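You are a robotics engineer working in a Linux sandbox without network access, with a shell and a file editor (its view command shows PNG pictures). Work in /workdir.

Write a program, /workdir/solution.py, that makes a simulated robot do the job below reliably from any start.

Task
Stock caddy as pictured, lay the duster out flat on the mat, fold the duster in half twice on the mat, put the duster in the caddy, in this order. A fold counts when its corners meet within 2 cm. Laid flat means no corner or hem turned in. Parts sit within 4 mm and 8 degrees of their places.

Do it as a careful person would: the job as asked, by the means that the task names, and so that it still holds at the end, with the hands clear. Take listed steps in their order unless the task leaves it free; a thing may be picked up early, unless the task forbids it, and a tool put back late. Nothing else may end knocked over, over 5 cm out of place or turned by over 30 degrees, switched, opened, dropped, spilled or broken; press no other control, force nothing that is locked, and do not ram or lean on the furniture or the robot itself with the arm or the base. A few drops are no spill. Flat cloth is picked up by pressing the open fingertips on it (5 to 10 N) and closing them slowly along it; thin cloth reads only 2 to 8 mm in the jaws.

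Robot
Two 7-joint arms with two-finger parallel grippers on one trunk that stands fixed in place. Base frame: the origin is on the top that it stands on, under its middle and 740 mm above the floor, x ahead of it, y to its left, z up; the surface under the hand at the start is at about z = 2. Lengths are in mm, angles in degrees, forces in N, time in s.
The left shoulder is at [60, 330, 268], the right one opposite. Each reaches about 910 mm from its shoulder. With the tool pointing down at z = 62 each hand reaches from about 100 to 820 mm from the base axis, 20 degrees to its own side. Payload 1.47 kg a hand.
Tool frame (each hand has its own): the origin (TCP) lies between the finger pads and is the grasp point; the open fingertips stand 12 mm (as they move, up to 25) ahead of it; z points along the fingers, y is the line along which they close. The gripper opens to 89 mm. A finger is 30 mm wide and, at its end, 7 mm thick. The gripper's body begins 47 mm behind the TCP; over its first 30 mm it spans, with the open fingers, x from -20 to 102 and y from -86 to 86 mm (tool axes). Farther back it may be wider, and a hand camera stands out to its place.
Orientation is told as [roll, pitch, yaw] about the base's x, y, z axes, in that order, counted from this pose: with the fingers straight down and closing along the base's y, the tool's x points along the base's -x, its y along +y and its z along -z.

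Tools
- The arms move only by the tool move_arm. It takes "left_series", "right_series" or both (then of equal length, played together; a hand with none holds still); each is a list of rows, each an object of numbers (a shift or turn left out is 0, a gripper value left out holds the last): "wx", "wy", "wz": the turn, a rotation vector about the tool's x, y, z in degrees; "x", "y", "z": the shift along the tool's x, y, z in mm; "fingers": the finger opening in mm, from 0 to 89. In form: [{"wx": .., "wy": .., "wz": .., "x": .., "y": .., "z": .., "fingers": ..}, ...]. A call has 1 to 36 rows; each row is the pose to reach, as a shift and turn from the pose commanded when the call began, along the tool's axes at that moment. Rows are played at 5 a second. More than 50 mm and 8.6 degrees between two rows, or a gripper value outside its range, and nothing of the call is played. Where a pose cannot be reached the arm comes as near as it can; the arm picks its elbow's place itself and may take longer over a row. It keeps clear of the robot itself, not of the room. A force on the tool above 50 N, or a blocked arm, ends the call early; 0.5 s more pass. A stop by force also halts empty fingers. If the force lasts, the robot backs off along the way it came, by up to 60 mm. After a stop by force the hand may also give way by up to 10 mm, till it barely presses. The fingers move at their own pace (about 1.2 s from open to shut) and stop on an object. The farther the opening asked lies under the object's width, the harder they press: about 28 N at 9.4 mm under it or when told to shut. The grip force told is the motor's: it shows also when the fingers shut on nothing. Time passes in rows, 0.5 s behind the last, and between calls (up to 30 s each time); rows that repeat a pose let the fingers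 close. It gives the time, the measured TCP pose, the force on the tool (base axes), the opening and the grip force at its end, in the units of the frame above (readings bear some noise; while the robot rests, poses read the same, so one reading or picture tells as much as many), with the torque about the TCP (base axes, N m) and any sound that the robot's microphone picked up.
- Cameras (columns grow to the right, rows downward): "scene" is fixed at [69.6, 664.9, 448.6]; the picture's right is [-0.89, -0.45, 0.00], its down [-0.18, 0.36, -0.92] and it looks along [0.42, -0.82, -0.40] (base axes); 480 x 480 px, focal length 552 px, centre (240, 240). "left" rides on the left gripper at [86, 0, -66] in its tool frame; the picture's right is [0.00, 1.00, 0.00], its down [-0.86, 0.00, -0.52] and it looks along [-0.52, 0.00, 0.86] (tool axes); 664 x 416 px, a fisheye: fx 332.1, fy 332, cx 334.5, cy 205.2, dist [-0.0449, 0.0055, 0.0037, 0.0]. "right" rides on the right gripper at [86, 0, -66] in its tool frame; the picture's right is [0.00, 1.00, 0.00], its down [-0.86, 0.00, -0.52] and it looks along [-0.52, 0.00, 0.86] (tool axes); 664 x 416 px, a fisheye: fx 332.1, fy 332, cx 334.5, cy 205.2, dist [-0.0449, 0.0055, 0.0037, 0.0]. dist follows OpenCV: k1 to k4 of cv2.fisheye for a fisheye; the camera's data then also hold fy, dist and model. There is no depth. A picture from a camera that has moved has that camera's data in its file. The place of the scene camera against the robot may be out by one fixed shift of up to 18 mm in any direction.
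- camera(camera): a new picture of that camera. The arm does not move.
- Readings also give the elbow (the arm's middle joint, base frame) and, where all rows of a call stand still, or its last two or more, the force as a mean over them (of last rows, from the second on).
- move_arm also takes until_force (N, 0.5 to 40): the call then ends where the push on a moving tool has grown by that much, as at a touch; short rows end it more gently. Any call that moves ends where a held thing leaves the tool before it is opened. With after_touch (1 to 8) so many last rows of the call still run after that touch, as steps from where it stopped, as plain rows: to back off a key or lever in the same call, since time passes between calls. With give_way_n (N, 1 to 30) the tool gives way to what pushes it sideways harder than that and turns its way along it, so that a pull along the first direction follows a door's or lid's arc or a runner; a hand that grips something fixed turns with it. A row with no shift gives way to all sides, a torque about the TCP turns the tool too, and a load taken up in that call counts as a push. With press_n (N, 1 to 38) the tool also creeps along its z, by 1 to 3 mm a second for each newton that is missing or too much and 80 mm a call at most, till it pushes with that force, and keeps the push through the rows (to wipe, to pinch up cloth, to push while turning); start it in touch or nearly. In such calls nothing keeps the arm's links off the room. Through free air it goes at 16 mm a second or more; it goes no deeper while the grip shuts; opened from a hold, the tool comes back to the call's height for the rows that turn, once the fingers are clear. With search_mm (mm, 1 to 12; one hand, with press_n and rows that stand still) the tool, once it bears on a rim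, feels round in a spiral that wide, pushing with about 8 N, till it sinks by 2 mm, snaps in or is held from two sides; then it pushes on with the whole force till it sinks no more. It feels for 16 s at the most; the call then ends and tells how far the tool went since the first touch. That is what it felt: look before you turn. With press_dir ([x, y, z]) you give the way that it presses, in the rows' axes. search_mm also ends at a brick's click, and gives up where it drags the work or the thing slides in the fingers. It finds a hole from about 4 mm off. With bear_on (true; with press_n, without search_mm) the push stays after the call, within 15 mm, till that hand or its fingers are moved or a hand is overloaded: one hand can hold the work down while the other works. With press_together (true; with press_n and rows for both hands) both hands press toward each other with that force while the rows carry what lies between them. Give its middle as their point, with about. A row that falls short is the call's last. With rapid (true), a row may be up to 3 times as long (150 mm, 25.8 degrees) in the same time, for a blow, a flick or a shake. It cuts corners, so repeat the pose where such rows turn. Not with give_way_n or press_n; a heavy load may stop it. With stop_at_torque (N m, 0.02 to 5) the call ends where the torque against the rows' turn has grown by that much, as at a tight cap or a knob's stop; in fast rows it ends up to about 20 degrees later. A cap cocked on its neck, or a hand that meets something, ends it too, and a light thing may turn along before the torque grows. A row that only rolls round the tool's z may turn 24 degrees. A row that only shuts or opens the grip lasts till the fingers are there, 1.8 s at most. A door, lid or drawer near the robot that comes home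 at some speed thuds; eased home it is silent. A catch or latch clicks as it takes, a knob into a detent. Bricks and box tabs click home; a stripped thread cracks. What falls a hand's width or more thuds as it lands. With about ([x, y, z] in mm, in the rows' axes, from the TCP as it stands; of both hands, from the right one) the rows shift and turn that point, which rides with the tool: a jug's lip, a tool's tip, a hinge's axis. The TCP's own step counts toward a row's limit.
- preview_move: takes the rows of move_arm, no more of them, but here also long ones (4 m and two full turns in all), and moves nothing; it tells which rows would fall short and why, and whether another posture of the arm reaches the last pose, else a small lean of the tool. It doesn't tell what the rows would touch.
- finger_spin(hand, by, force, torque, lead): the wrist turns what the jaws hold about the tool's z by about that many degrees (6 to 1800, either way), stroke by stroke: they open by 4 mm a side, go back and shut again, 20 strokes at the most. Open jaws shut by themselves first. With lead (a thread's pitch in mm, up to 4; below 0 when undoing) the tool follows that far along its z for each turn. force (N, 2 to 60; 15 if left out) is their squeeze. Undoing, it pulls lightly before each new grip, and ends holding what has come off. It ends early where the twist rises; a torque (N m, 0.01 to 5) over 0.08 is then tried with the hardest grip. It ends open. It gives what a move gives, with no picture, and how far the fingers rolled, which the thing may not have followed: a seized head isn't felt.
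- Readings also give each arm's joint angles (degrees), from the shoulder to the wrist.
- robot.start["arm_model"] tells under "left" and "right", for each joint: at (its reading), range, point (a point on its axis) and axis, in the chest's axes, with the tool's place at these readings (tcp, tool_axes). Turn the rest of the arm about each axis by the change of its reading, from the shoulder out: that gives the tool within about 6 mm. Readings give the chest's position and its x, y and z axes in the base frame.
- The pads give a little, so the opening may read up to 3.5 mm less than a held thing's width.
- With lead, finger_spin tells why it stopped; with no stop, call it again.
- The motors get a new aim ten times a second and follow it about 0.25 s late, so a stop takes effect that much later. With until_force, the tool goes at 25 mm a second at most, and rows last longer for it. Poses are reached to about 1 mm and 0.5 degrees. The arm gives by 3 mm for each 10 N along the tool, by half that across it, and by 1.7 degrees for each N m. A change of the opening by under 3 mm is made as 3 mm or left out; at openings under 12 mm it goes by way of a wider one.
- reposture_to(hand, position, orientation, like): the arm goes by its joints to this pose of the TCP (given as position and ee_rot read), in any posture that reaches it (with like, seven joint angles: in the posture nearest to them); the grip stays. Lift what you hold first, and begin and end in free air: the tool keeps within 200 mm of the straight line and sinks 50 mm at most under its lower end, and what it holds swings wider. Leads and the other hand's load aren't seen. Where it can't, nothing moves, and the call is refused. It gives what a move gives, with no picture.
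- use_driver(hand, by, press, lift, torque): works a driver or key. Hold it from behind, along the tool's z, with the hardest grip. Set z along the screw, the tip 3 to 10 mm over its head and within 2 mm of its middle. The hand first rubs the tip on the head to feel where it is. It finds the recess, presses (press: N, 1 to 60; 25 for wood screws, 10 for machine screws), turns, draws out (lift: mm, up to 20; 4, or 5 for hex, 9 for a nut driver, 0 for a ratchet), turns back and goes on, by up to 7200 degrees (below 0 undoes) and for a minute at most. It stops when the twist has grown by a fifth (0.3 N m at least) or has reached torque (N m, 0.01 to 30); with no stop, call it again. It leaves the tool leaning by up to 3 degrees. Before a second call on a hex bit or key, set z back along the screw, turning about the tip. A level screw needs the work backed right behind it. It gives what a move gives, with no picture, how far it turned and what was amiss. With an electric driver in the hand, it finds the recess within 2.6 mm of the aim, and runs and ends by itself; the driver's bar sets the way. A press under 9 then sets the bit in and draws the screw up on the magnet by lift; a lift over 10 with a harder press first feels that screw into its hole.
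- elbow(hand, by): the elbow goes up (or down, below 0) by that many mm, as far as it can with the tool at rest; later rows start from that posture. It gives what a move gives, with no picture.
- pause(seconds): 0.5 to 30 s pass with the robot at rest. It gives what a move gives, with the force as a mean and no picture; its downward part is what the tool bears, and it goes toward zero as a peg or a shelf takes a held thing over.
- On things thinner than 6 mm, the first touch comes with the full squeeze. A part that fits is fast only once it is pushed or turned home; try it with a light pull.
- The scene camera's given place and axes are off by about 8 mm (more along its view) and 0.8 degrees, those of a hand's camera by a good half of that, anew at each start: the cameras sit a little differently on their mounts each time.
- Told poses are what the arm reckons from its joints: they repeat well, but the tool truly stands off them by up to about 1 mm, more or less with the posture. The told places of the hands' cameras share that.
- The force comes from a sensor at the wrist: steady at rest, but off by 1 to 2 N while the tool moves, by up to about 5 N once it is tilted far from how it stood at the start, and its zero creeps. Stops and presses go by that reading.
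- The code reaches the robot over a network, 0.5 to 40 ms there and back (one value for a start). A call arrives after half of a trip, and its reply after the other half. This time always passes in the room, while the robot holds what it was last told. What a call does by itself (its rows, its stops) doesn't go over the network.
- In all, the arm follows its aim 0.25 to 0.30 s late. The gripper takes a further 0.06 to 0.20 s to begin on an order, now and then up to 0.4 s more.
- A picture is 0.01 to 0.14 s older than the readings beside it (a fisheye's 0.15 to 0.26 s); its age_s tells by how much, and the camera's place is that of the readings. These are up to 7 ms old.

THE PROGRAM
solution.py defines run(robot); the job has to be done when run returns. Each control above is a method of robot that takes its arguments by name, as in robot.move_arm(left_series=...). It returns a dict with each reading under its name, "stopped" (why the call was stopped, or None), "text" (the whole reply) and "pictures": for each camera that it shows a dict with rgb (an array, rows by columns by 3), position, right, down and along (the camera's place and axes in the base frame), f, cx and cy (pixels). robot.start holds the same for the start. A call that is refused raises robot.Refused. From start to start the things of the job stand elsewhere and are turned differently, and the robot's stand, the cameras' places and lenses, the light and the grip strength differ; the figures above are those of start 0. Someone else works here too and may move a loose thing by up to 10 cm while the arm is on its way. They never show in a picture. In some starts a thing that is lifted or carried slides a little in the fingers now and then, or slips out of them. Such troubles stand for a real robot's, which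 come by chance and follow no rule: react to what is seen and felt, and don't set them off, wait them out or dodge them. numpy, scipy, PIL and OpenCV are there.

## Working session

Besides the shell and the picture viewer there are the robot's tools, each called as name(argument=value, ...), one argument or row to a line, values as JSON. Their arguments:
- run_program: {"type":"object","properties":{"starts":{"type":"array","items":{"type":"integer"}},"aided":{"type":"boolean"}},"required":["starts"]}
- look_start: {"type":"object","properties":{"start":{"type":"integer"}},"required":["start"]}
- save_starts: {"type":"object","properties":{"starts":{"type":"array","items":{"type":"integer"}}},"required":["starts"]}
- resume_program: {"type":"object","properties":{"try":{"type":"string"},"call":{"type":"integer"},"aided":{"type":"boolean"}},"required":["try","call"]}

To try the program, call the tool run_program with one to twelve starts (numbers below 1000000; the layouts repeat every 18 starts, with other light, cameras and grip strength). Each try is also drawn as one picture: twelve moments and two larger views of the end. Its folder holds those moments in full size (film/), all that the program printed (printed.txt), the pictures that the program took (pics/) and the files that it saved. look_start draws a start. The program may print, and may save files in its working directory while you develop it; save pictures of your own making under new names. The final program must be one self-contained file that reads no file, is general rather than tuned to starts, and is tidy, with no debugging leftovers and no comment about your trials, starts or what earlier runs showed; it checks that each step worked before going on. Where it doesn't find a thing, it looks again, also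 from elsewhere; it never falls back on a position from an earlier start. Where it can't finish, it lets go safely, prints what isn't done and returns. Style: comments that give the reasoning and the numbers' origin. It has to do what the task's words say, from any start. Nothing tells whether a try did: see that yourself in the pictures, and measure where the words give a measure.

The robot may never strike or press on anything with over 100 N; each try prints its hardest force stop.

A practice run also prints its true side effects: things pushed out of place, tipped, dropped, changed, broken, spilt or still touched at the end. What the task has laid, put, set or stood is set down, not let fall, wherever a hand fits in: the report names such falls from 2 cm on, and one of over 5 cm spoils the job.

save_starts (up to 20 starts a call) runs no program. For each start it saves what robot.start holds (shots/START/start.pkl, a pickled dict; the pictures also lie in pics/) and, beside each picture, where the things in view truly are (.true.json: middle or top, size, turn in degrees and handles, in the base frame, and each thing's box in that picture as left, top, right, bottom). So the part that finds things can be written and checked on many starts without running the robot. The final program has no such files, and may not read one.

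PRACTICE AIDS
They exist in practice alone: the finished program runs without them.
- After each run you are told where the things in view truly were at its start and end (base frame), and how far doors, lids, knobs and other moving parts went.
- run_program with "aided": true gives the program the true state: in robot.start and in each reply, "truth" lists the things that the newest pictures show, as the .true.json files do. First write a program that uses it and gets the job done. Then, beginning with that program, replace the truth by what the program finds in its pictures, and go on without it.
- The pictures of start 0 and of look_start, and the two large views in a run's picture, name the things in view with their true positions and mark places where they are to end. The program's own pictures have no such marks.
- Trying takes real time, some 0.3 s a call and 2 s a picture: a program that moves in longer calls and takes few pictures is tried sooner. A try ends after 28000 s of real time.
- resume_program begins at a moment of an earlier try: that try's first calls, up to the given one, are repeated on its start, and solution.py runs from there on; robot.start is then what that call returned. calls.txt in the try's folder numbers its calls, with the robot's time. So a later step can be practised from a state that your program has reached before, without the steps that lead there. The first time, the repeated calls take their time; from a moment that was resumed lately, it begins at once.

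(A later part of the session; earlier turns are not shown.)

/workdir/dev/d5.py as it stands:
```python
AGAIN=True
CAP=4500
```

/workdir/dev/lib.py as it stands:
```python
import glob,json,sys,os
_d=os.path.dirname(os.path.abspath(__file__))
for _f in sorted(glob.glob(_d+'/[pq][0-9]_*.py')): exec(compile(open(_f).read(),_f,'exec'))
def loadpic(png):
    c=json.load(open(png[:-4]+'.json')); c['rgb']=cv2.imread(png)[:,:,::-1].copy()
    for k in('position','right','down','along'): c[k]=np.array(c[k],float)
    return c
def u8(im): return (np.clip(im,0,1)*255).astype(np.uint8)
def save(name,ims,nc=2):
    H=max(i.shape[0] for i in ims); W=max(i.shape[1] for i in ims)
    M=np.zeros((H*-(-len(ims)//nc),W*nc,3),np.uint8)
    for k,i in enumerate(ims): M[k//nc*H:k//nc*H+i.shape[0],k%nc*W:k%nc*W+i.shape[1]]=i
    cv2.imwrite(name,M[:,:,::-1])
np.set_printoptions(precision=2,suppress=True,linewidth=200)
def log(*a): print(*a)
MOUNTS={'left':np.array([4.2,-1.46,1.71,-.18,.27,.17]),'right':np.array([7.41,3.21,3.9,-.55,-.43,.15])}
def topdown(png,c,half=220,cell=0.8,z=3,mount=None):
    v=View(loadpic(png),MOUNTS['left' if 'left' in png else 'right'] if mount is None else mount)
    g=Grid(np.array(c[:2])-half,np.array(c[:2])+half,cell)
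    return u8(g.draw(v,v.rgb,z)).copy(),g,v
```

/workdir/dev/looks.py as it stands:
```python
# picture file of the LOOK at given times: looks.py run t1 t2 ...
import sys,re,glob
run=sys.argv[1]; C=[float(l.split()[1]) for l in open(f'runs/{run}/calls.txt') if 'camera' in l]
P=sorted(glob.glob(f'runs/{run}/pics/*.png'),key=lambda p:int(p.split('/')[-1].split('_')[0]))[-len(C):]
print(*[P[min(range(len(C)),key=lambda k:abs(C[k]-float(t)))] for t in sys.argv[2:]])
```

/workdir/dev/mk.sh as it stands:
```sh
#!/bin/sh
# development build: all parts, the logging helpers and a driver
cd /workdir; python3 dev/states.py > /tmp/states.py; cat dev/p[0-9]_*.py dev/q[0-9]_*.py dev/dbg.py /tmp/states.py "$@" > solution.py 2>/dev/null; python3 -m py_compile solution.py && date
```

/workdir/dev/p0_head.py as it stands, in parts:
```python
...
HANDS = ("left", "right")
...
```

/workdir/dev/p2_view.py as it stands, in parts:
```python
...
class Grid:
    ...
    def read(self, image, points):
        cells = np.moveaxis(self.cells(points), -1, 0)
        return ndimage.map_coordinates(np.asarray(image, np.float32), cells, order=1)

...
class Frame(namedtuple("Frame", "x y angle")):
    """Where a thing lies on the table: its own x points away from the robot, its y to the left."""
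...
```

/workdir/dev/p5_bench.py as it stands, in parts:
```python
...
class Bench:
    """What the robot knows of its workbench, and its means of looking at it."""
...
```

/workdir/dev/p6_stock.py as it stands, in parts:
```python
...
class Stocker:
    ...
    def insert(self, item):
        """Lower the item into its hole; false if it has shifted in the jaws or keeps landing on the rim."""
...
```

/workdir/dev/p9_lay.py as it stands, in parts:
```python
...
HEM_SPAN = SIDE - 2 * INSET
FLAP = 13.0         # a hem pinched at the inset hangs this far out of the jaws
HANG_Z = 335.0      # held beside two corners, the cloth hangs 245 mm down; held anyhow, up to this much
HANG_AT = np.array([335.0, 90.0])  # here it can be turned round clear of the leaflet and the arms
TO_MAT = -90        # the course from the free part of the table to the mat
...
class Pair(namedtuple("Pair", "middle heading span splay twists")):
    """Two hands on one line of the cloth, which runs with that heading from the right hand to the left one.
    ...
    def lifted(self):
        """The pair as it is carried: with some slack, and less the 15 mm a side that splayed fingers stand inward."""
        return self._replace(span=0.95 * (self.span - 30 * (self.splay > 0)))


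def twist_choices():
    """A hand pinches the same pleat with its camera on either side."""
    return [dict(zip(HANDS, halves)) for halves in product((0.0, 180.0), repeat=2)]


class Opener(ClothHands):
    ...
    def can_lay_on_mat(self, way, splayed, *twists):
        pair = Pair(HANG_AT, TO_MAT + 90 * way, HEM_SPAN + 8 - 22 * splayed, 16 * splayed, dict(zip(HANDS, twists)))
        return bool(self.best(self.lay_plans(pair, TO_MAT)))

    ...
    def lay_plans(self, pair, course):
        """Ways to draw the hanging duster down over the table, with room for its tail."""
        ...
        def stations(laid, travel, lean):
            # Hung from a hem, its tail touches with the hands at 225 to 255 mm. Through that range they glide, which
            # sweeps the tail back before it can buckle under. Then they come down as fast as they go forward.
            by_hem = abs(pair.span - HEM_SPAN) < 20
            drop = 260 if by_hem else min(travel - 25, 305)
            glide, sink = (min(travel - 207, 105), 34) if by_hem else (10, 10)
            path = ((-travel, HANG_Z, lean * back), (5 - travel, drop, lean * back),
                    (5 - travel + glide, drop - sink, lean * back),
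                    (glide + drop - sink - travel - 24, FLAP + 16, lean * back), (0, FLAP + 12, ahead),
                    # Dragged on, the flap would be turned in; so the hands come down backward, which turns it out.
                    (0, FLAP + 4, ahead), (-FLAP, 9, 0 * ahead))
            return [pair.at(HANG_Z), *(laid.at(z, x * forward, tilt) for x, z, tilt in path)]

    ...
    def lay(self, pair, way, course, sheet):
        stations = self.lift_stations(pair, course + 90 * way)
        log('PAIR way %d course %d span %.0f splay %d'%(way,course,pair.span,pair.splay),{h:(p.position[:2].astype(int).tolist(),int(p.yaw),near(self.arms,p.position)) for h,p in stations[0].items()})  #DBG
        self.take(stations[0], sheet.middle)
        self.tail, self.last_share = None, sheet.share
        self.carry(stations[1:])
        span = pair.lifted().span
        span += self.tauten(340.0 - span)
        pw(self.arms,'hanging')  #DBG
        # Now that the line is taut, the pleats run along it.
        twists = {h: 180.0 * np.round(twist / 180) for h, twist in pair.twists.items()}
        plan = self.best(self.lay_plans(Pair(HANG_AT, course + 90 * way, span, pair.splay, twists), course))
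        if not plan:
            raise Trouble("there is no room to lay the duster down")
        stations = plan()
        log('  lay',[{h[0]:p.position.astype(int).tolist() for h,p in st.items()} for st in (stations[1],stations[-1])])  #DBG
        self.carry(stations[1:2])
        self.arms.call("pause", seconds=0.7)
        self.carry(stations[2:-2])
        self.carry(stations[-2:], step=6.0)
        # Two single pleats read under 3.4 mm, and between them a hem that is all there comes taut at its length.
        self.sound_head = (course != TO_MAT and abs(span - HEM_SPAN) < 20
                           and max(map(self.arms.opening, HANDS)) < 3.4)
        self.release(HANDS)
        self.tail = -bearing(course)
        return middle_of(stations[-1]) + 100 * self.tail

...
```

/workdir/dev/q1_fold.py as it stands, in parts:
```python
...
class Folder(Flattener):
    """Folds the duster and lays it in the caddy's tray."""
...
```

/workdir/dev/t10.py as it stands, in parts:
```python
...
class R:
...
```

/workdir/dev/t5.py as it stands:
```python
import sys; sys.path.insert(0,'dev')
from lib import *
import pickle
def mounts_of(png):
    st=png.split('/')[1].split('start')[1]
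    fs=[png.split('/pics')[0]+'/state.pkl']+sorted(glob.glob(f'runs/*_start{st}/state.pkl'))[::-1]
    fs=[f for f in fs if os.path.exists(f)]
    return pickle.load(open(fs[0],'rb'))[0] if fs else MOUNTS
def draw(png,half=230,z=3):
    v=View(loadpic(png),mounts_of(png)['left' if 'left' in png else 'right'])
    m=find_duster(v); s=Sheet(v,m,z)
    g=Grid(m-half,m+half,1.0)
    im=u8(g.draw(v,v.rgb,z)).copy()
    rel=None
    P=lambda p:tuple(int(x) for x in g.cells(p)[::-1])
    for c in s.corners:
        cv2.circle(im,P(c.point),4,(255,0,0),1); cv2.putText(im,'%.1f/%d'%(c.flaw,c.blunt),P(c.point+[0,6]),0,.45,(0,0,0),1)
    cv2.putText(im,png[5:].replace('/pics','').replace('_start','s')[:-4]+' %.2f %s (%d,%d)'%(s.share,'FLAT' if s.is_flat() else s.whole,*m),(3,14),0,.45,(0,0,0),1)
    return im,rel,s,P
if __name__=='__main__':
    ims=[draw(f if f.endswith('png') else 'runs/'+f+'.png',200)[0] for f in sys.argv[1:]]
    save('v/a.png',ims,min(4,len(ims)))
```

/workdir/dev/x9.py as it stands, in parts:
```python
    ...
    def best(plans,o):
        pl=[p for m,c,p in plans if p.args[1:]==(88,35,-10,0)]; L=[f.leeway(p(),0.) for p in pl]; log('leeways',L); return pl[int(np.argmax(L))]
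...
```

```bash
cd /workdir && cat > dev/t24.py <<'E'
import sys; sys.path.insert(0,'dev')
from t10 import *
for mat in [((347,-150),(297,-200),(247,-200)),((347,-250),(297,-250))][int(sys.argv[1])]:
    b=Bench(R(0)); b.leaflet=(-240,212); b.mat=Frame(*mat,0); b.caddy=Frame(mat[0]+67,mat[1]-325,0); f=Folder(b); print('MAT',mat)
    for way in (1,-1):
        for tw in twist_choices():
            for sp in (0,1):
              if f.can_lay_on_mat(way,sp,*tw.values()):
                print('  ',way,list(tw.values()),sp,[(pl:=f.best(f.lay_plans(Pair(HANG_AT,TO_MAT+90*way,span,16*sp,tw),TO_MAT))) and pl.args[1] for span in ((195,205,225) if sp else (205,215,225,248))])
E
(python3 dev/t24.py 0 > /tmp/a.txt 2>&1 & python3 dev/t24.py 1 > /tmp/b.txt 2>&1; wait); cat /tmp/a.txt /tmp/b.txt; grep -h -A12 'course -90' runs/062_*/log.txt | grep -E 'PAIR|taut' | cut -c8-60 | awk '/PAIR/{if(l)print p,l;p=$0;l=""} /taut/{l=$0}' | grep 'course -90'
```

```text
MAT (347, -150)
   1 [0.0, 0.0] 0 [None, None, None, 285]
   1 [180.0, 0.0] 0 [None, None, None, 285]
   1 [180.0, 180.0] 0 [None, None, None, 285]
   -1 [0.0, 0.0] 0 [285, 285, 335, 360]
   -1 [0.0, 0.0] 1 [285, 285, 310]
   -1 [180.0, 0.0] 0 [285, 285, 335, 360]
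   -1 [180.0, 0.0] 1 [285, 285, 310]
   -1 [180.0, 180.0] 0 [285, 285, 335, 360]
   -1 [180.0, 180.0] 1 [285, 285, 310]
MAT (297, -200)
   1 [0.0, 180.0] 1 [285, 285, None]
   -1 [0.0, 0.0] 0 [360, 360, 360, 360]
   -1 [0.0, 0.0] 1 [None, 360, 360]
   -1 [180.0, 0.0] 1 [None, None, None]
   -1 [180.0, 180.0] 1 [None, None, 360]
MAT (247, -200)
   -1 [0.0, 0.0] 0 [310, 285, 285, None]
   -1 [0.0, 0.0] 1 [285, 310, 310]
MAT (347, -250)
   1 [0.0, 0.0] 0 [None, None, None, 310]
   1 [0.0, 0.0] 1 [285, 285, 285]
   1 [0.0, 180.0] 1 [285, 285, None]
   1 [180.0, 0.0] 0 [None, None, None, 285]
   1 [180.0, 180.0] 0 [None, None, None, 285]
   -1 [0.0, 0.0] 0 [None, 285, 310, 360]
   -1 [0.0, 0.0] 1 [None, None, 310]
   -1 [180.0, 0.0] 0 [None, 285, 310, 360]
   -1 [180.0, 0.0] 1 [None, None, 310]
   -1 [180.0, 180.0] 0 [285, 285, 310, 360]
   -1 [180.0, 180.0] 1 [310, 285, 310]
MAT (297, -250)
   1 [0.0, 180.0] 1 [285, 285, None]
   1 [180.0, 180.0] 0 [None, None, None, 285]
   -1 [0.0, 0.0] 0 [310, 360, 335, 310]
   -1 [0.0, 0.0] 1 [None, 310, 360]
   -1 [180.0, 0.0] 1 [None, None, None]
   -1 [180.0, 180.0] 1 [None, None, 360]
PAIR way 1 course -90 span 207 splay 16 {'left': ([47   taut 182 + 23 of 172 tension 1.5 (0.4) True
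PAIR way 1 course -90 span 228 splay 16 {'left': ([45   taut 201 + 12 of 152 tension 1.6 (0.5) True
PAIR way -1 course -90 span 221 splay 0 {'left': ([32   taut 209 + 15 of 131 tension 2.0 (-0.6) True
PAIR way -1 course -90 span 213 splay 8 {'left': ([31   taut 180 + 20 of 167 tension 1.2 (-0.4) True
PAIR way 1 course -90 span 232 splay 8 {'left': ([579   taut 199 + 14 of 148 tension 1.9 (0.4) True
PAIR way -1 course -90 span 225 splay 0 {'left': ([26   taut 215 + 13 of 126 tension 1.3 (0.6) True
PAIR way 1 course -90 span 219 splay 16 {'left': ([43   taut 194 + 21 of 160 tension 1.3 (-0.3) True
PAIR way 1 course -90 span 220 splay 8 {'left': ([524   taut 187 + 19 of 159 tension 1.7 (-0.2) True
PAIR way -1 course -90 span 215 splay 0 {'left': ([40   taut 204 + 17 of 136 tension 0.9 (-0.2) True
PAIR way 1 course -90 span 227 splay 16 {'left': ([47   taut 201 + 12 of 153 tension 1.1 (0.0) True
PAIR way 1 course -90 span 227 splay 16 {'left': ([43   taut 201 + 9 of 153 tension 1.5 (0.2) True
PAIR way 1 course -90 span 223 splay 16 {'left': ([46   taut 197 + 13 of 157 tension 1.0 (0.0) True
PAIR way 1 course -90 span 219 splay 8 {'left': ([455   taut 187 + 13 of 160 tension 1.5 (0.0) True
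PAIR way -1 course -90 span 224 splay 0 {'left': ([32   taut 213 + 24 of 127 tension 1.3 (-0.3) True
PAIR way 1 course -90 span 227 splay 16 {'left': ([42   taut 201 + 10 of 153 tension 1.6 (0.2) True
PAIR way -1 course -90 span 223 splay 0 {'left': ([23   taut 212 + 15 of 129 tension 0.7 (0.0) True
PAIR way -1 course -90 span 229 splay 0 {'left': ([43   taut 218 + 11 of 122 tension 1.0 (0.2) True
PAIR way -1 course -90 span 224 splay 0 {'left': ([35   taut 214 + 14 of 127 tension 1.4 (-0.1) True
PAIR way 1 course -90 span 231 splay 8 {'left': ([582   taut 198 + 13 of 149 tension 1.6 (-0.3) True
PAIR way 1 course -90 span 232 splay 16 {'left': ([46   taut 206 + 13 of 148 tension 1.2 (0.2) True
PAIR way 1 course -90 span 220 splay 16 {'left': ([41   taut 194 + 18 of 160 tension 1.0 (1.1) True
PAIR way -1 course -90 span 223 splay 0 {'left': ([35   taut 211 + 21 of 129 tension 2.4 (-0.2) True
PAIR way -1 course -90 span 214 splay 8 {'left': ([30   taut 181 + 14 of 165 tension 2.0 (-0.2) True
PAIR way 1 course -90 span 230 splay 16 {'left': ([46   taut 204 + 14 of 150 tension 0.9 (0.4) True
PAIR way -1 course -90 span 224 splay 0 {'left': ([19   taut 213 + 17 of 128 tension 2.2 (-0.4) True
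PAIR way -1 course -90 span 215 splay 0 {'left': ([32   taut 204 + 23 of 136 tension 1.3 (-0.0) True
PAIR way 1 course -90 span 202 splay 16 {'left': ([48   taut 177 + 23 of 176 tension 0.7 (-0.2) True
```

```bash
cd /workdir && python3 - <<'E'
def sub(f,a,b):
    s=open(f).read(); assert s.count(a)==1,(f,a,s.count(a)); open(f,'w').write(s.replace(a,b))
p9='dev/p9_lay.py'
sub(p9,'''        pair = Pair(HANG_AT, TO_MAT + 90 * way, HEM_SPAN + 8 - 22 * splayed, 16 * splayed, dict(zip(HANDS, twists)))
''','''        span = HEM_SPAN - 8 - SPLAY_LOSS * splayed  # the least at which a whole hem comes taut
        pair = Pair(HANG_AT, TO_MAT + 90 * way, span, 16 * splayed, dict(zip(HANDS, twists)))
''')
sub(p9,'''        """The pair as it is carried: with some slack, and less the 15 mm a side that splayed fingers stand inward."""
        return self._replace(span=0.95 * (self.span - 30 * (self.splay > 0)))
''','''        """The pair as it is carried, with some slack."""
        return self._replace(span=0.95 * (self.span - SPLAY_LOSS * (self.splay > 0)))

    def spans_hem(self):
        """Whether the taut line between the carrying hands is as long as a hem that is all there."""
        return abs(self.span + SPLAY_LOSS * (self.splay > 0) - HEM_SPAN) < 20
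''')
sub(p9,'HANG_Z = 335.0 ','SPLAY_LOSS = 30.0   # fingers that lean apart pinch with the inner ends of their tips, 15 mm from the middle\nHANG_Z = 335.0 ')
sub(p9,'''            by_hem = abs(pair.span - HEM_SPAN) < 20
            drop = 260 if by_hem else min(travel - 25, 305)
            glide, sink = (min(travel - 207, 105), 34) if by_hem else (10, 10)
''','''            drop, glide, sink = (260, min(travel - 207, 105), 34) if pair.spans_hem() else (min(travel - 25, 305), 9, 9)
''')
sub(p9,'''        plan = self.best(self.lay_plans(Pair(HANG_AT, course + 90 * way, span, pair.splay, twists), course))
        if not plan:
''','''        pair = Pair(HANG_AT, course + 90 * way, span, pair.splay, twists)
        for slack in (0, 8, 16):
            if plan := self.best(self.lay_plans(pair._replace(span=span - slack), course)):
                break
        else:
''')
sub(p9,'''        # Two single pleats read under 3.4 mm, and between them a hem that is all there comes taut at its length.
        self.sound_head = (course != TO_MAT and abs(span - HEM_SPAN) < 20
                           and max(map(self.arms.opening, HANDS)) < 3.4)
''','''        # A pleat of a single layer reads under 3.4 mm.
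        self.sound_head = course != TO_MAT and pair.spans_hem() and max(map(self.arms.opening, HANDS)) < 3.4
''')
sub('dev/t24.py','(195,205,225) if sp else (205,215,225,248)','(185,200,208) if sp else (215,230,238)')
E
(python3 dev/t24.py 0 > /tmp/a.txt 2>&1 & python3 dev/t24.py 1 > /tmp/b.txt 2>&1; wait); cat /tmp/a.txt /tmp/b.txt; sh dev/mk.sh dev/d5.py
```

```text
MAT (347, -150)
   1 [0.0, 0.0] 1 [285, None, None]
   1 [0.0, 180.0] 1 [None, None, None]
   1 [180.0, 0.0] 1 [285, None, None]
   1 [180.0, 180.0] 1 [285, None, None]
   -1 [0.0, 0.0] 0 [285, 360, 360]
   -1 [180.0, 0.0] 0 [285, 360, 360]
   -1 [180.0, 180.0] 0 [285, 360, 360]
MAT (297, -200)
   1 [0.0, 180.0] 1 [None, 285, 285]
   1 [180.0, 180.0] 1 [285, None, None]
   -1 [0.0, 0.0] 0 [360, 360, 360]
   -1 [180.0, 180.0] 0 [285, 360, None]
MAT (247, -200)
   -1 [0.0, 0.0] 0 [285, 285, 310]
MAT (347, -250)
   1 [0.0, 0.0] 1 [285, 285, 285]
   1 [0.0, 180.0] 1 [None, 285, 285]
   1 [180.0, 0.0] 1 [285, None, None]
   1 [180.0, 180.0] 1 [285, None, None]
   -1 [0.0, 0.0] 0 [285, 360, 360]
   -1 [180.0, 0.0] 0 [285, 360, 360]
   -1 [180.0, 180.0] 0 [285, 360, 360]
MAT (297, -250)
   1 [0.0, 180.0] 1 [None, 285, 285]
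   1 [180.0, 180.0] 1 [285, None, None]
   -1 [0.0, 0.0] 0 [360, 360, 360]
   -1 [180.0, 180.0] 0 [335, 360, None]
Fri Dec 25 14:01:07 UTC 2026
```

```bash
cd /workdir && cat > dev/names.py <<'E'
# undefined globals and unused top-level names / methods in a file
import ast,sys,builtins,re
src=open(sys.argv[1]).read(); T=ast.parse(src)
stores={n.id for n in ast.walk(T) if isinstance(n,ast.Name) and isinstance(n.ctx,ast.Store)}|{n.name for n in ast.walk(T) if isinstance(n,(ast.FunctionDef,ast.ClassDef))}|{n.arg for n in ast.walk(T) if isinstance(n,ast.arg)}|{(a.asname or a.name) for n in ast.walk(T) if isinstance(n,(ast.Import,ast.ImportFrom)) for a in n.names}|{n.name for n in ast.walk(T) if isinstance(n,ast.ExceptHandler)}
loads={n.id for n in ast.walk(T) if isinstance(n,ast.Name) and isinstance(n.ctx,ast.Load)}
attrs={n.attr for n in ast.walk(T) if isinstance(n,ast.Attribute) and isinstance(n.ctx,ast.Load)}
print('undefined',loads-stores-set(dir(builtins)))
print('unused',{s for s in stores if s and s not in loads and s not in attrs and not s.startswith('_')})
sattr={n.attr for n in ast.walk(T) if isinstance(n,ast.Attribute) and isinstance(n.ctx,ast.Store)}
print('attrs unused',sattr-attrs)
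selfs={n.attr for n in ast.walk(T) if isinstance(n,ast.Attribute) and isinstance(n.value,ast.Name) and n.value.id in('self','arms','bench','sheet')}
print('attrs unknown',selfs-sattr-stores)
print('long',[i+1 for i,l in enumerate(src.split('\n')) if len(l)>120][:30])
E
cat > dev/final.sh <<'E'
#!/bin/sh
# the tidy build; $1 = output
cd /workdir; cat dev/p[0-9]_*.py dev/q[0-9]_*.py | grep -v '#DBG$' | python3 -c "
import sys,re; s=sys.stdin.read(); s=re.sub(r'\n{4,}','\n\n\n',s); s=re.sub(r'([^\n])\n\n(# -{20})',r'\1\n\n\n\2',s); sys.stdout.write(s.rstrip()+'\n')" > $1; python3 dev/names.py $1; wc -l $1
E
sh dev/final.sh /tmp/final.py; python3 dev/names.py solution.py | head -1; N=4 python3 dev/mock.py 062_start11 2>&1 | tail -8; tail -5 solution.py
```

```text
undefined set()
unused {'can_reach', 'run'}
attrs unused set()
attrs unknown {'_replace'}
long [710, 869, 890, 1264, 2207, 2222, 2226, 2289]
2325 /tmp/final.py
undefined set()
3 0.92 draw ok 0.1s cpu 15 sim
3 0.92 3 ok 0.1s cpu 22 sim
3 0.92 0 ok 0.0s cpu 22 sim
3 0.92 2 ok 0.1s cpu 23 sim
3 0.92 1 ok 0.1s cpu 19 sim
3 0.92 shortest ok 0.1s cpu 21 sim
3 0.92 open there is no room to lay the duster down 2.6s cpu 36 sim
3 0.92 set_down none 0.0s cpu 11 sim
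    if not truth(a,'duster'): return ''
    o=own(a); return 'SPREAD %.0f xy %.0f'%(max(dist(p,q) for p in o for q in o),max(dist(p[:2],q[:2]) for p in o for q in o))
STATES = {0: ({'left': [4.2, -1.46, 1.71, -0.18, 0.27, 0.17], 'right': [7.41, 3.21, 3.9, -0.55, -0.43, 0.15]}, (347, -150, 0), (410, -484, 0)), 1: ({'left': [2.442, 1.067, 2.983, -0.685, -0.418, 0.17], 'right': [2.419, -1.265, -2.592, -0.565, -0.04, 0.423]}, (346.99, -250.75, 0.07), (414.52, -574.65, 0.19)), 9: ({'left': [1.566, 1.441, 6.365, -0.526, -0.011, 0.387], 'right': [-0.175, 4.036, 2.39, -0.452, 0.304, 0.4]}, (247.55, -200.48, 0.06), (314.47, -524.32, 0.13)), 2: ({'left': [4.781, -2.289, 5.502, 0.073, -0.072, 0.294], 'right': [4.648, -2.561, -0.432, -0.447, 0.46, -0.035]}, (296.15, -202.33, 0.07), (363.12, -525.9, 0.06)), 4: ({'left': [-0.942, 2.709, 7.0, -0.206, 0.057, -0.161], 'right': [-2.678, 2.925, -2.384, -0.508, 0.355, -0.21]}, (347.33, -250.14, -0.16), (413.51, -575.1, -0.08)), 7: ({'left': [1.278, -5.662, 6.351, -0.217, 0.021, 0.176], 'right': [-4.385, 0.78, 3.237, -0.333, 0.333, -0.468]}, (348.28, -148.49, -0.24), (414.24, -474.71, -0.25)), 8: ({'left': [-1.544, -1.17, -4.107, -0.441, 0.128, 0.065], 'right': [-0.154, -0.55, 1.643, -0.16, 0.277, -0.118]}, (297.41, -250.55, -0.14), (363.5, -575.32, -0.04)), 10: ({'left': [-4.01, -1.463, -0.985, 0.052, 0.281, 0.192], 'right': [-5.701, -1.897, -8.187, -0.122, 0.151, 0.688]}, (348.33, -151.48, 0.07), (415.16, -475.13, 0.1)), 11: ({'left': [3.706, -1.988, -1.059, -0.131, -0.233, -0.02], 'right': [0.293, -0.466, -7.861, 0.103, 0.379, 0.358]}, (346.67, -151.17, 0.05), (413.57, -475.27, 0.04)), 12: ({'left': [2.691, 3.153, -0.812, 0.357, 0.321, 0.047], 'right': [-3.154, -0.348, 13.857, -0.578, -0.083, 0.262]}, (347.06, -252.47, 0.02), (414.26, -577.02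, 0.12)), 3: ({'left': [4.245, -2.297, 5.187, 0.152, 0.065, -0.094], 'right': [2.081, -2.775, -2.226, -0.135, 0.014, 0.209]}, (297.83, -200.78, 0.06), (364.69, -524.84, 0.09)), 5: ({'left': [1.402, -0.941, 6.219, -0.094, -0.1, -0.196], 'right': [3.14, 0.976, -2.107, -0.358, 0.072, -0.11]}, (349.78, -249.62, 0.02), (416.52, -574.67, 0.11)), 6: ({'left': [-5.014, 1.009, 13.961, 0.182, -0.008, -0.076], 'right': [-1.56, 0.916, 2.863, -0.172, 0.965, 0.114]}, (347.57, -250.22, -0.2), (413.95, -574.77, -0.02)), 13: ({'left': [-0.951, 4.067, 5.6, 0.11, -0.084, -0.106], 'right': [0.631, -1.102, 3.991, -0.301, 0.202, -0.13]}, (347.3, -250.34, 0.08), (415.12, -575.03, 0.24)), 14: ({'left': [-0.32, -3.287, 15.598, -0.111, 0.071, 0.03], 'right': [-1.004, -0.364, -5.647, -0.41, 0.368, 0.294]}, (348.73, -151.54, 0.07), (415.25, -475.45, 0.04)), 15: ({'left': [6.083, -2.77, -6.428, -0.694, 0.163, 0.099], 'right': [0.69, 2.1, 6.037, -0.24, 0.098, 0.198]}, (349.96, -151.36, -0.47), (414.18, -475.48, -0.41))}
AGAIN=True
CAP=4500
```

run_program(
  starts=[18,20,21,22,25,26,27,28,30,34,35,45],
  aided=true,
)

```text
start 18: the program ran to its end; ended at 1516 s after 668 calls; force stops 0; side effects: duster is still touched; picture: runs/085_start18/film.png
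truly, at the start (base frame, mm): screen spray middle [449.0, 274.0, 58.0], turned 85.0 degrees; swab tube middle [626.0, 182.0, 45.0], turned -84.0 degrees; air blower middle [498.0, 130.0, 54.0], turned -149.0 degrees; keyboard brush middle [426.0, 58.0, 48.0], turned -137.0 degrees; putty pot middle [402.0, 115.0, 30.0], turned 148.0 degrees; duster middle [184.0, 205.0, 17.0], its own corners [[280.0, 258.0, 1.0], [250.0, 203.0, 29.0], [96.0, 129.0, 1.0], [108.0, 250.0, 17.0]], 25% lying open; mat top [347.0, -150.0, 2.0], turned -90.0 degrees; caddy top [288.0, -475.0, 4.0], turned -90.0 degrees; leaflet middle [643.0, -158.0, 133.0], turned -89.0 degrees
truly, at the end (base frame, mm): screen spray middle [414.0, -384.0, 62.0], turned 56.0 degrees; swab tube middle [415.0, -428.0, 49.0], turned -116.0 degrees; air blower middle [415.0, -478.0, 58.0], turned -173.0 degrees; keyboard brush middle [415.0, -526.0, 52.0], turned -169.0 degrees; putty pot middle [415.0, -567.0, 34.0], turned 117.0 degrees; duster middle [350.0, 120.0, 8.0], its own corners [[261.0, 232.0, 1.0], [317.0, 115.0, 2.0], [274.0, 33.0, 10.0], [358.0, 3.0, 2.0]], 37% lying open; mat top [347.0, -150.0, 2.0], turned -90.0 degrees; caddy top [288.0, -475.0, 4.0], turned -90.0 degrees; leaflet middle [643.0, -158.0, 133.0], turned -89.0 degrees; red t-shirt middle [348.0, 587.0, 30.0], its own corners (two of the hem, then the upper outer ends) [[313.0, 598.0, 2.0], [323.0, 656.0, 2.0], [304.0, 619.0, 23.0], [383.0, 587.0, 2.0]], the middle of its top edge [381.0, 651.0, 2.0], 21% lying open
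Trying again: the fingers missed one of the pack's spines
Not done: folding the duster and putting it in the caddy

start 20: the program ran to its end; ended at 1724 s after 773 calls; force stops 0; side effects: duster is still touched; picture: runs/085_start20/film.png
truly, at the start (base frame, mm): screen spray middle [302.0, 315.0, 58.0], turned -14.0 degrees; swab tube middle [376.0, 29.0, 45.0], turned -26.0 degrees; air blower middle [520.0, 182.0, 54.0], turned -3.0 degrees; keyboard brush middle [458.0, 77.0, 48.0], turned -132.0 degrees; putty pot middle [393.0, 108.0, 30.0], turned -130.0 degrees; duster middle [209.0, 108.0, 17.0], its own corners [[311.0, 153.0, 11.0], [273.0, 82.0, 23.0], [110.0, 74.0, 1.0], [196.0, 190.0, 1.0]], 25% lying open; mat top [297.0, -200.0, 2.0], turned -90.0 degrees; caddy top [238.0, -525.0, 4.0], turned -90.0 degrees; leaflet middle [587.0, -209.0, 133.0], turned -89.0 degrees; caddy middle [267.0, -525.0, 15.0], turned -90.0 degrees
truly, at the end (base frame, mm): screen spray middle [365.0, -435.0, 62.0], turned -46.0 degrees; swab tube middle [365.0, -478.0, 49.0], turned -57.0 degrees; duster middle [503.0, 115.0, 11.0], its own corners [[401.0, 93.0, 5.0], [398.0, 94.0, 1.0], [473.0, 146.0, 1.0], [503.0, 187.0, 4.0]], 24% lying open; mat top [297.0, -200.0, 2.0], turned -90.0 degrees; caddy top [238.0, -525.0, 4.0], turned -90.0 degrees; leaflet middle [587.0, -209.0, 133.0], turned -89.0 degrees; red t-shirt middle [298.0, 537.0, 30.0], its own corners (two of the hem, then the upper outer ends) [[263.0, 548.0, 2.0], [273.0, 606.0, 2.0], [254.0, 569.0, 23.0], [333.0, 537.0, 2.0]], the middle of its top edge [331.0, 601.0, 2.0], 21% lying open
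Trying again: there is no room to lay the duster down
Not done: folding the duster and putting it in the caddy

start 21: the program ran to its end; ended at 1632 s after 728 calls; force stops 0; side effects: duster is still touched; picture: runs/085_start21/film.png
truly, at the start (base frame, mm): screen spray middle [316.0, 107.0, 58.0], turned 93.0 degrees; swab tube middle [219.0, 12.0, 45.0], turned 12.0 degrees; air blower middle [447.0, 208.0, 54.0], turned 157.0 degrees; keyboard brush middle [273.0, 51.0, 48.0], turned 146.0 degrees; putty pot middle [423.0, 44.0, 30.0], turned -61.0 degrees; duster middle [155.0, 106.0, 19.0], its own corners [[242.0, 178.0, 14.0], [228.0, 104.0, 1.0], [74.0, 55.0, 1.0], [88.0, 169.0, 1.0]], 25% lying open; mat top [297.0, -200.0, 2.0], turned -90.0 degrees; caddy top [238.0, -525.0, 4.0], turned -90.0 degrees; leaflet middle [591.0, -241.0, 133.0], turned -88.0 degrees; caddy middle [267.0, -525.0, 15.0], turned -90.0 degrees
truly, at the end (base frame, mm): screen spray middle [363.0, -435.0, 62.0], turned 82.0 degrees; swab tube middle [363.0, -479.0, 49.0], turned -63.0 degrees; air blower middle [364.0, -529.0, 58.0], turned 127.0 degrees; keyboard brush middle [364.0, -577.0, 52.0], turned 117.0 degrees; putty pot middle [364.0, -618.0, 34.0], turned -91.0 degrees; duster middle [294.0, -62.0, 8.0], its own corners [[440.0, -114.0, 5.0], [394.0, 36.0, 6.0], [149.0, 26.0, 1.0], [176.0, -131.0, 31.0]], 72% lying open; mat top [297.0, -200.0, 2.0], turned -90.0 degrees; caddy top [238.0, -525.0, 4.0], turned -90.0 degrees; leaflet middle [591.0, -241.0, 133.0], turned -88.0 degrees; caddy middle [267.0, -525.0, 15.0], turned -90.0 degrees
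Trying again: there is no room to lay the duster in the caddy
Trying again: there is no room to lay the duster in the caddy
Trying again: there is no room to lay the duster in the caddy
Not done: folding the duster and putting it in the caddy

start 22: the program ran to its end; ended at 1694 s after 719 calls; force stops 3, the hardest at 73 N; side effects: duster is still touched; picture: runs/085_start22/film.png
truly, at the start (base frame, mm): screen spray middle [639.0, 163.0, 58.0], turned 112.0 degrees; swab tube middle [412.0, 263.0, 45.0], turned 108.0 degrees; air blower middle [398.0, 18.0, 54.0], turned -117.0 degrees; keyboard brush middle [681.0, 22.0, 48.0], turned 88.0 degrees; putty pot middle [487.0, 105.0, 30.0], turned 70.0 degrees; duster middle [248.0, 19.0, 16.0], its own corners [[351.0, 48.0, 1.0], [299.0, -10.0, 20.0], [159.0, -67.0, 1.0], [164.0, 65.0, 16.0]], 26% lying open; mat top [347.0, -250.0, 2.0], turned -90.0 degrees; caddy top [288.0, -575.0, 4.0], turned -90.0 degrees; red t-shirt middle [348.0, 487.0, 30.0], its own corners (two of the hem, then the upper outer ends) [[313.0, 498.0, 2.0], [323.0, 556.0, 2.0], [304.0, 519.0, 23.0], [383.0, 487.0, 2.0]], the middle of its top edge [381.0, 551.0, 2.0], 21% lying open; leaflet middle [646.0, -270.0, 133.0], turned -90.0 degrees; folded blue t-shirt middle [372.0, 890.0, 31.0], turned -89.0 degrees
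truly, at the end (base frame, mm): screen spray middle [415.0, -485.0, 62.0], turned 82.0 degrees; duster middle [383.0, 107.0, 3.0], its own corners [[502.0, 214.0, 1.0], [238.0, 214.0, 1.0], [270.0, -34.0, 1.0], [527.0, 20.0, 2.0]], 81% lying open; mat top [347.0, -250.0, 2.0], turned -90.0 degrees; leaflet middle [646.0, -275.0, 133.0], turned -90.0 degrees
Trying again: the right hand did not arrive: stopped in row 6 (left hand): the force on the tool passed its limit at 59 N (the readings are from after the stop); the commanded pose is now the measured one
Trying again: the right hand did not arrive: stopped in row 5 (left hand): the force on the tool passed its limit at 73 N (the readings are from after the stop); the commanded pose is now the measured one
Trying again: the right hand did not arrive: stopped in row 5 (left hand): the force on the tool passed its limit at 69 N (the readings are from after the stop); the commanded pose is now the measured one
Not done: folding the duster and putting it in the caddy

start 25: the program ran to its end; ended at 1699 s after 750 calls; force stops 0; side effects: duster is still touched; picture: runs/085_start25/film.png
truly, at the start (base frame, mm): screen spray middle [451.0, 214.0, 58.0], turned 72.0 degrees; swab tube middle [541.0, 110.0, 45.0], turned -105.0 degrees; air blower middle [470.0, 146.0, 54.0], turned -159.0 degrees; keyboard brush middle [340.0, 80.0, 48.0], turned -101.0 degrees; putty pot middle [552.0, 161.0, 30.0], turned 98.0 degrees; duster middle [253.0, 138.0, 20.0], its own corners [[342.0, 182.0, 5.0], [339.0, 108.0, 11.0], [184.0, 137.0, 2.0], [230.0, 216.0, 1.0]], 23% lying open; mat top [347.0, -150.0, 2.0], turned -90.0 degrees; caddy top [288.0, -475.0, 4.0], turned -90.0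 degrees; leaflet middle [640.0, -164.0, 133.0], turned -89.0 degrees; caddy middle [317.0, -475.0, 15.0], turned -90.0 degrees
truly, at the end (base frame, mm): screen spray middle [414.0, -386.0, 62.0], turned 43.0 degrees; swab tube middle [414.0, -428.0, 49.0], turned -115.0 degrees; air blower middle [413.0, -478.0, 58.0], turned 171.0 degrees; keyboard brush middle [414.0, -527.0, 52.0], turned -131.0 degrees; putty pot middle [414.0, -568.0, 34.0], turned 68.0 degrees; duster middle [336.0, 85.0, 230.0], its own corners [[337.0, -41.0, 105.0], [335.0, -26.0, 329.0], [314.0, 205.0, 329.0], [320.0, 187.0, 97.0]], 15% lying open; mat top [347.0, -150.0, 2.0], turned -90.0 degrees; caddy top [288.0, -475.0, 4.0], turned -90.0 degrees; leaflet middle [641.0, -164.0, 133.0], turned -89.0 degrees
Not done: folding the duster and putting it in the caddy

start 26: the program ran to its end; ended at 1803 s after 786 calls; force stops 0; side effects: duster is still touched; picture: runs/085_start26/film.png
truly, at the start (base frame, mm): screen spray middle [401.0, -33.0, 58.0], turned -29.0 degrees; swab tube middle [242.0, -8.0, 45.0], turned 78.0 degrees; air blower middle [375.0, 93.0, 54.0], turned 99.0 degrees; keyboard brush middle [462.0, 99.0, 48.0], turned 77.0 degrees; putty pot middle [582.0, 49.0, 30.0], turned -84.0 degrees; duster middle [148.0, 68.0, 19.0], its own corners [[236.0, 132.0, 19.0], [211.0, 48.0, 18.0], [78.0, 25.0, 1.0], [62.0, 120.0, 6.0]], 23% lying open; mat top [297.0, -250.0, 2.0], turned -90.0 degrees; caddy top [238.0, -575.0, 4.0], turned -90.0 degrees; leaflet middle [594.0, -267.0, 133.0], turned -91.0 degrees; caddy middle [267.0, -575.0, 15.0], turned -90.0 degrees
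truly, at the end (base frame, mm): screen spray middle [363.0, -485.0, 62.0], turned -61.0 degrees; swab tube middle [363.0, -529.0, 49.0], turned 35.0 degrees; air blower middle [364.0, -579.0, 58.0], turned 62.0 degrees; keyboard brush middle [363.0, -626.0, 52.0], turned 15.0 degrees; putty pot middle [364.0, -666.0, 34.0], turned 127.0 degrees; duster middle [304.0, -227.0, 4.0], its own corners [[407.0, -69.0, 3.0], [462.0, -332.0, 2.0], [202.0, -333.0, 2.0], [143.0, -128.0, 2.0]], 93% lying open; mat top [297.0, -250.0, 2.0], turned -90.0 degrees; caddy top [238.0, -575.0, 4.0], turned -90.0 degrees; caddy middle [267.0, -575.0, 15.0], turned -90.0 degrees; leaflet middle [594.0, -267.0, 133.0], turned -91.0 degrees; red t-shirt middle [298.0, 487.0, 30.0], its own corners (two of the hem, then the upper outer ends) [[263.0, 498.0, 2.0], [273.0, 556.0, 2.0], [254.0, 519.0, 23.0], [333.0, 487.0, 2.0]], the middle of its top edge [331.0, 551.0, 2.0], 21% lying open
Trying again: the right hand did not arrive: stopped in row 14 (right hand): the held thing left the tool; the commanded pose is now the measured one
Not done: folding the duster and putting it in the caddy

start 27: the program ran to its end; ended at 1671 s after 741 calls; force stops 0; side effects: duster is still touched; picture: runs/085_start27/film.png
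truly, at the start (base frame, mm): screen spray middle [289.0, 102.0, 58.0], turned -68.0 degrees; swab tube middle [301.0, 206.0, 45.0], turned 130.0 degrees; air blower middle [363.0, 276.0, 54.0], turned -91.0 degrees; keyboard brush middle [255.0, 13.0, 48.0], turned -136.0 degrees; putty pot middle [492.0, 124.0, 30.0], turned -142.0 degrees; duster middle [98.0, 125.0, 17.0], its own corners [[162.0, 186.0, 1.0], [172.0, 107.0, 19.0], [18.0, 69.0, 2.0], [10.0, 177.0, 1.0]], 25% lying open; mat top [247.0, -200.0, 2.0], turned -90.0 degrees; caddy top [188.0, -525.0, 4.0], turned -90.0 degrees; leaflet middle [546.0, -220.0, 133.0], turned -90.0 degrees
truly, at the end (base frame, mm): screen spray middle [315.0, -435.0, 62.0], turned -98.0 degrees; swab tube middle [315.0, -478.0, 49.0], turned 40.0 degrees; air blower middle [314.0, -529.0, 58.0], turned -121.0 degrees; duster middle [337.0, 108.0, 260.0], its own corners [[326.0, -54.0, 327.0], [356.0, 7.0, 118.0], [299.0, 247.0, 169.0], [297.0, 201.0, 286.0]], 16% lying open; mat top [247.0, -200.0, 2.0], turned -90.0 degrees; caddy top [188.0, -525.0, 4.0], turned -90.0 degrees; leaflet middle [533.0, -279.0, 133.0], turned -88.0 degrees
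Trying again: the fingers came up empty
Not done: folding the duster and putting it in the caddy

start 28: the program ran to its end; ended at 1786 s after 858 calls; force stops 0; side effects: duster is still touched; picture: runs/085_start28/film.png
truly, at the start (base frame, mm): screen spray middle [440.0, 222.0, 58.0], turned 171.0 degrees; swab tube middle [491.0, 236.0, 45.0], turned 89.0 degrees; air blower middle [453.0, 57.0, 54.0], turned 25.0 degrees; keyboard brush middle [504.0, 168.0, 48.0], turned -175.0 degrees; putty pot middle [555.0, 177.0, 30.0], turned -74.0 degrees; duster middle [242.0, 170.0, 16.0], its own corners [[346.0, 208.0, 1.0], [307.0, 142.0, 22.0], [138.0, 115.0, 1.0], [195.0, 248.0, 1.0]], 26% lying open; mat top [347.0, -150.0, 2.0], turned -90.0 degrees; caddy top [288.0, -475.0, 4.0], turned -90.0 degrees; leaflet middle [646.0, -170.0, 133.0], turned -90.0 degrees; caddy middle [317.0, -475.0, 15.0], turned -90.0 degrees
truly, at the end (base frame, mm): screen spray middle [414.0, -386.0, 62.0], turned 80.0 degrees; swab tube middle [414.0, -430.0, 49.0], turned 62.0 degrees; air blower middle [414.0, -479.0, 58.0], turned -5.0 degrees; keyboard brush middle [415.0, -527.0, 52.0], turned 117.0 degrees; putty pot middle [415.0, -569.0, 34.0], turned -9.0 degrees; duster middle [218.0, 235.0, 283.0], its own corners [[228.0, 123.0, 213.0], [245.0, 121.0, 223.0], [241.0, 363.0, 213.0], [213.0, 293.0, 230.0]], 15% lying open; mat top [347.0, -150.0, 2.0], turned -90.0 degrees; caddy top [288.0, -475.0, 4.0], turned -90.0 degrees; red t-shirt middle [348.0, 587.0, 30.0], its own corners (two of the hem, then the upper outer ends) [[313.0, 598.0, 2.0], [323.0, 656.0, 2.0], [304.0, 619.0, 23.0], [383.0, 587.0, 2.0]], the middle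 of its top edge [381.0, 651.0, 2.0], 21% lying open
Trying again: the right hand did not arrive: stopped in row 5 (right hand): the held thing left the tool; the commanded pose is now the measured one
Trying again: the right hand did not arrive: stopped in row 9 (right hand): the held thing left the tool; the commanded pose is now the measured one
Trying again: left and right hand did not arrive: stopped in row 9 (left hand): the held thing left the tool; the commanded pose is now the measured one
Not done: folding the duster and putting it in the caddy

start 30: the program ran to its end; ended at 1709 s after 768 calls; force stops 0; side effects: none; picture: runs/085_start30/film.png
truly, at the start (base frame, mm): screen spray middle [446.0, 98.0, 58.0], turned -31.0 degrees; swab tube middle [473.0, 200.0, 45.0], turned -138.0 degrees; air blower middle [414.0, -28.0, 54.0], turned 70.0 degrees; keyboard brush middle [556.0, 242.0, 48.0], turned -138.0 degrees; putty pot middle [601.0, 94.0, 30.0], turned -13.0 degrees; duster middle [218.0, 18.0, 17.0], its own corners [[323.0, 52.0, 10.0], [284.0, -11.0, 20.0], [124.0, -20.0, 1.0], [199.0, 70.0, 8.0]], 23% lying open; mat top [347.0, -250.0, 2.0], turned -90.0 degrees; caddy top [288.0, -575.0, 4.0], turned -90.0 degrees; leaflet middle [646.0, -287.0, 133.0], turned -90.0 degrees; caddy middle [317.0, -575.0, 15.0], turned -90.0 degrees; red t-shirt middle [348.0, 487.0, 30.0], its own corners (two of the hem, then the upper outer ends) [[313.0, 498.0, 2.0], [323.0, 556.0, 2.0], [304.0, 519.0, 23.0], [383.0, 487.0, 2.0]], the middle of its top edge [381.0, 551.0, 2.0], 21% lying open
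truly, at the end (base frame, mm): screen spray middle [413.0, -485.0, 62.0], turned -61.0 degrees; swab tube middle [414.0, -528.0, 49.0], turned -169.0 degrees; air blower middle [414.0, -579.0, 58.0], turned 40.0 degrees; keyboard brush middle [413.0, -626.0, 52.0], turned -169.0 degrees; putty pot middle [413.0, -667.0, 34.0], turned -42.0 degrees; duster middle [311.0, -98.0, 3.0], its own corners [[179.0, 44.0, 1.0], [403.0, -1.0, 1.0], [445.0, -239.0, 2.0], [183.0, -219.0, 9.0]], 98% lying open; mat top [347.0, -250.0, 2.0], turned -90.0 degrees; caddy top [288.0, -575.0, 4.0], turned -90.0 degrees; caddy middle [317.0, -575.0, 15.0], turned -90.0 degrees; leaflet middle [646.0, -287.0, 133.0], turned -90.0 degrees
Not done: folding the duster and putting it in the caddy

start 34: the program ran to its end; ended at 1510 s after 669 calls; force stops 0; side effects: duster is still touched; picture: runs/085_start34/film.png
truly, at the start (base frame, mm): screen spray middle [334.0, -24.0, 58.0], turned 121.0 degrees; swab tube middle [563.0, 0.0, 45.0], turned 151.0 degrees; air blower middle [403.0, 58.0, 54.0], turned 41.0 degrees; keyboard brush middle [617.0, 27.0, 48.0], turned 135.0 degrees; putty pot middle [486.0, 129.0, 30.0], turned 77.0 degrees; duster middle [184.0, 88.0, 15.0], its own corners [[291.0, 100.0, 1.0], [264.0, 54.0, 23.0], [69.0, 6.0, 1.0], [170.0, 180.0, 1.0]], 27% lying open; mat top [347.0, -250.0, 2.0], turned -90.0 degrees; caddy top [288.0, -575.0, 4.0], turned -90.0 degrees; leaflet middle [646.0, -257.0, 133.0], turned -91.0 degrees
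truly, at the end (base frame, mm): screen spray middle [415.0, -485.0, 62.0], turned 91.0 degrees; swab tube middle [413.0, -529.0, 49.0], turned -99.0 degrees; air blower middle [415.0, -578.0, 58.0], turned 11.0 degrees; keyboard brush middle [414.0, -626.0, 52.0], turned -36.0 degrees; putty pot middle [414.0, -667.0, 34.0], turned 47.0 degrees; duster middle [659.0, 98.0, 244.0], its own corners [[636.0, -33.0, 127.0], [674.0, 225.0, 114.0], [627.0, 219.0, 310.0], [637.0, -18.0, 292.0]], 12% lying open; mat top [347.0, -250.0, 2.0], turned -90.0 degrees; caddy top [288.0, -575.0, 4.0], turned -90.0 degrees; leaflet middle [646.0, -257.0, 133.0], turned -91.0 degrees
Trying again: left and right hand did not arrive: stopped in row 11 (right hand): the held thing left the tool; the commanded pose is now the measured one
Trying again: left and right hand did not arrive: stopped in row 10 (left hand): the held thing left the tool; the commanded pose is now the measured one
Not done: folding the duster and putting it in the caddy

start 35: the program ran to its end; ended at 1890 s after 861 calls; force stops 0; side effects: duster is still touched; picture: runs/085_start35/film.png
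truly, at the start (base frame, mm): screen spray middle [427.0, 175.0, 58.0], turned 90.0 degrees; swab tube middle [453.0, 233.0, 45.0], turned 58.0 degrees; air blower middle [545.0, 137.0, 54.0], turned -57.0 degrees; keyboard brush middle [347.0, 322.0, 48.0], turned 150.0 degrees; putty pot middle [493.0, 290.0, 30.0], turned -179.0 degrees; duster middle [263.0, 156.0, 18.0], its own corners [[371.0, 174.0, 1.0], [344.0, 119.0, 21.0], [165.0, 137.0, 1.0], [208.0, 237.0, 1.0]], 25% lying open; mat top [347.0, -150.0, 2.0], turned -90.0 degrees; caddy top [288.0, -475.0, 4.0], turned -90.0 degrees; leaflet middle [646.0, -170.0, 133.0], turned -90.0 degrees
truly, at the end (base frame, mm): screen spray middle [414.0, -386.0, 62.0], turned 69.0 degrees; swab tube middle [415.0, -429.0, 49.0], turned -7.0 degrees; air blower middle [415.0, -479.0, 58.0], turned -87.0 degrees; keyboard brush middle [415.0, -526.0, 52.0], turned 129.0 degrees; putty pot middle [415.0, -568.0, 34.0], turned 152.0 degrees; duster middle [401.0, 111.0, 10.0], its own corners [[284.0, 68.0, 3.0], [313.0, 73.0, 2.0], [508.0, 158.0, 1.0], [370.0, 120.0, 1.0]], 32% lying open; mat top [347.0, -150.0, 2.0], turned -90.0 degrees; caddy top [288.0, -475.0, 4.0], turned -90.0 degrees; leaflet middle [646.0, -170.0, 133.0], turned -90.0 degrees
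Trying again: the fingers came up empty
Not done: folding the duster and putting it in the caddy

start 45: the program ran to its end; ended at 1736 s after 790 calls; force stops 0; side effects: duster is still touched; picture: runs/085_start45/film.png
truly, at the start (base frame, mm): screen spray middle [289.0, 102.0, 58.0], turned -68.0 degrees; swab tube middle [301.0, 206.0, 45.0], turned 130.0 degrees; air blower middle [363.0, 276.0, 54.0], turned -91.0 degrees; keyboard brush middle [255.0, 13.0, 48.0], turned -136.0 degrees; putty pot middle [492.0, 124.0, 30.0], turned -142.0 degrees; duster middle [98.0, 125.0, 17.0], its own corners [[162.0, 186.0, 1.0], [172.0, 107.0, 19.0], [18.0, 69.0, 2.0], [10.0, 177.0, 1.0]], 25% lying open; mat top [247.0, -200.0, 2.0], turned -90.0 degrees; caddy top [188.0, -525.0, 4.0], turned -90.0 degrees; leaflet middle [546.0, -220.0, 133.0], turned -90.0 degrees; caddy middle [217.0, -525.0, 15.0], turned -90.0 degrees
truly, at the end (base frame, mm): screen spray middle [315.0, -435.0, 62.0], turned -98.0 degrees; swab tube middle [314.0, -479.0, 49.0], turned 81.0 degrees; air blower middle [314.0, -528.0, 58.0], turned -120.0 degrees; keyboard brush middle [315.0, -577.0, 52.0], turned -171.0 degrees; duster middle [309.0, 153.0, 8.0], its own corners [[253.0, -6.0, 22.0], [351.0, 175.0, 15.0], [363.0, 287.0, 9.0], [399.0, 134.0, 22.0]], 38% lying open; mat top [247.0, -200.0, 2.0], turned -90.0 degrees; red t-shirt middle [248.0, 537.0, 30.0], its own corners (two of the hem, then the upper outer ends) [[213.0, 548.0, 2.0], [223.0, 606.0, 2.0], [204.0, 569.0, 23.0], [283.0, 537.0, 2.0]], the middle of its top edge [281.0, 601.0, 2.0], 21% lying open; leaflet middle [546.0, -220.0, 133.0], turned -90.0 degrees
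Trying again: the right hand did not arrive: stopped in row 6 (right hand): the held thing left the tool; the commanded pose is now the measured one
Trying again: there is no room to lay the duster down
Not done: folding the duster and putting it in the caddy
```

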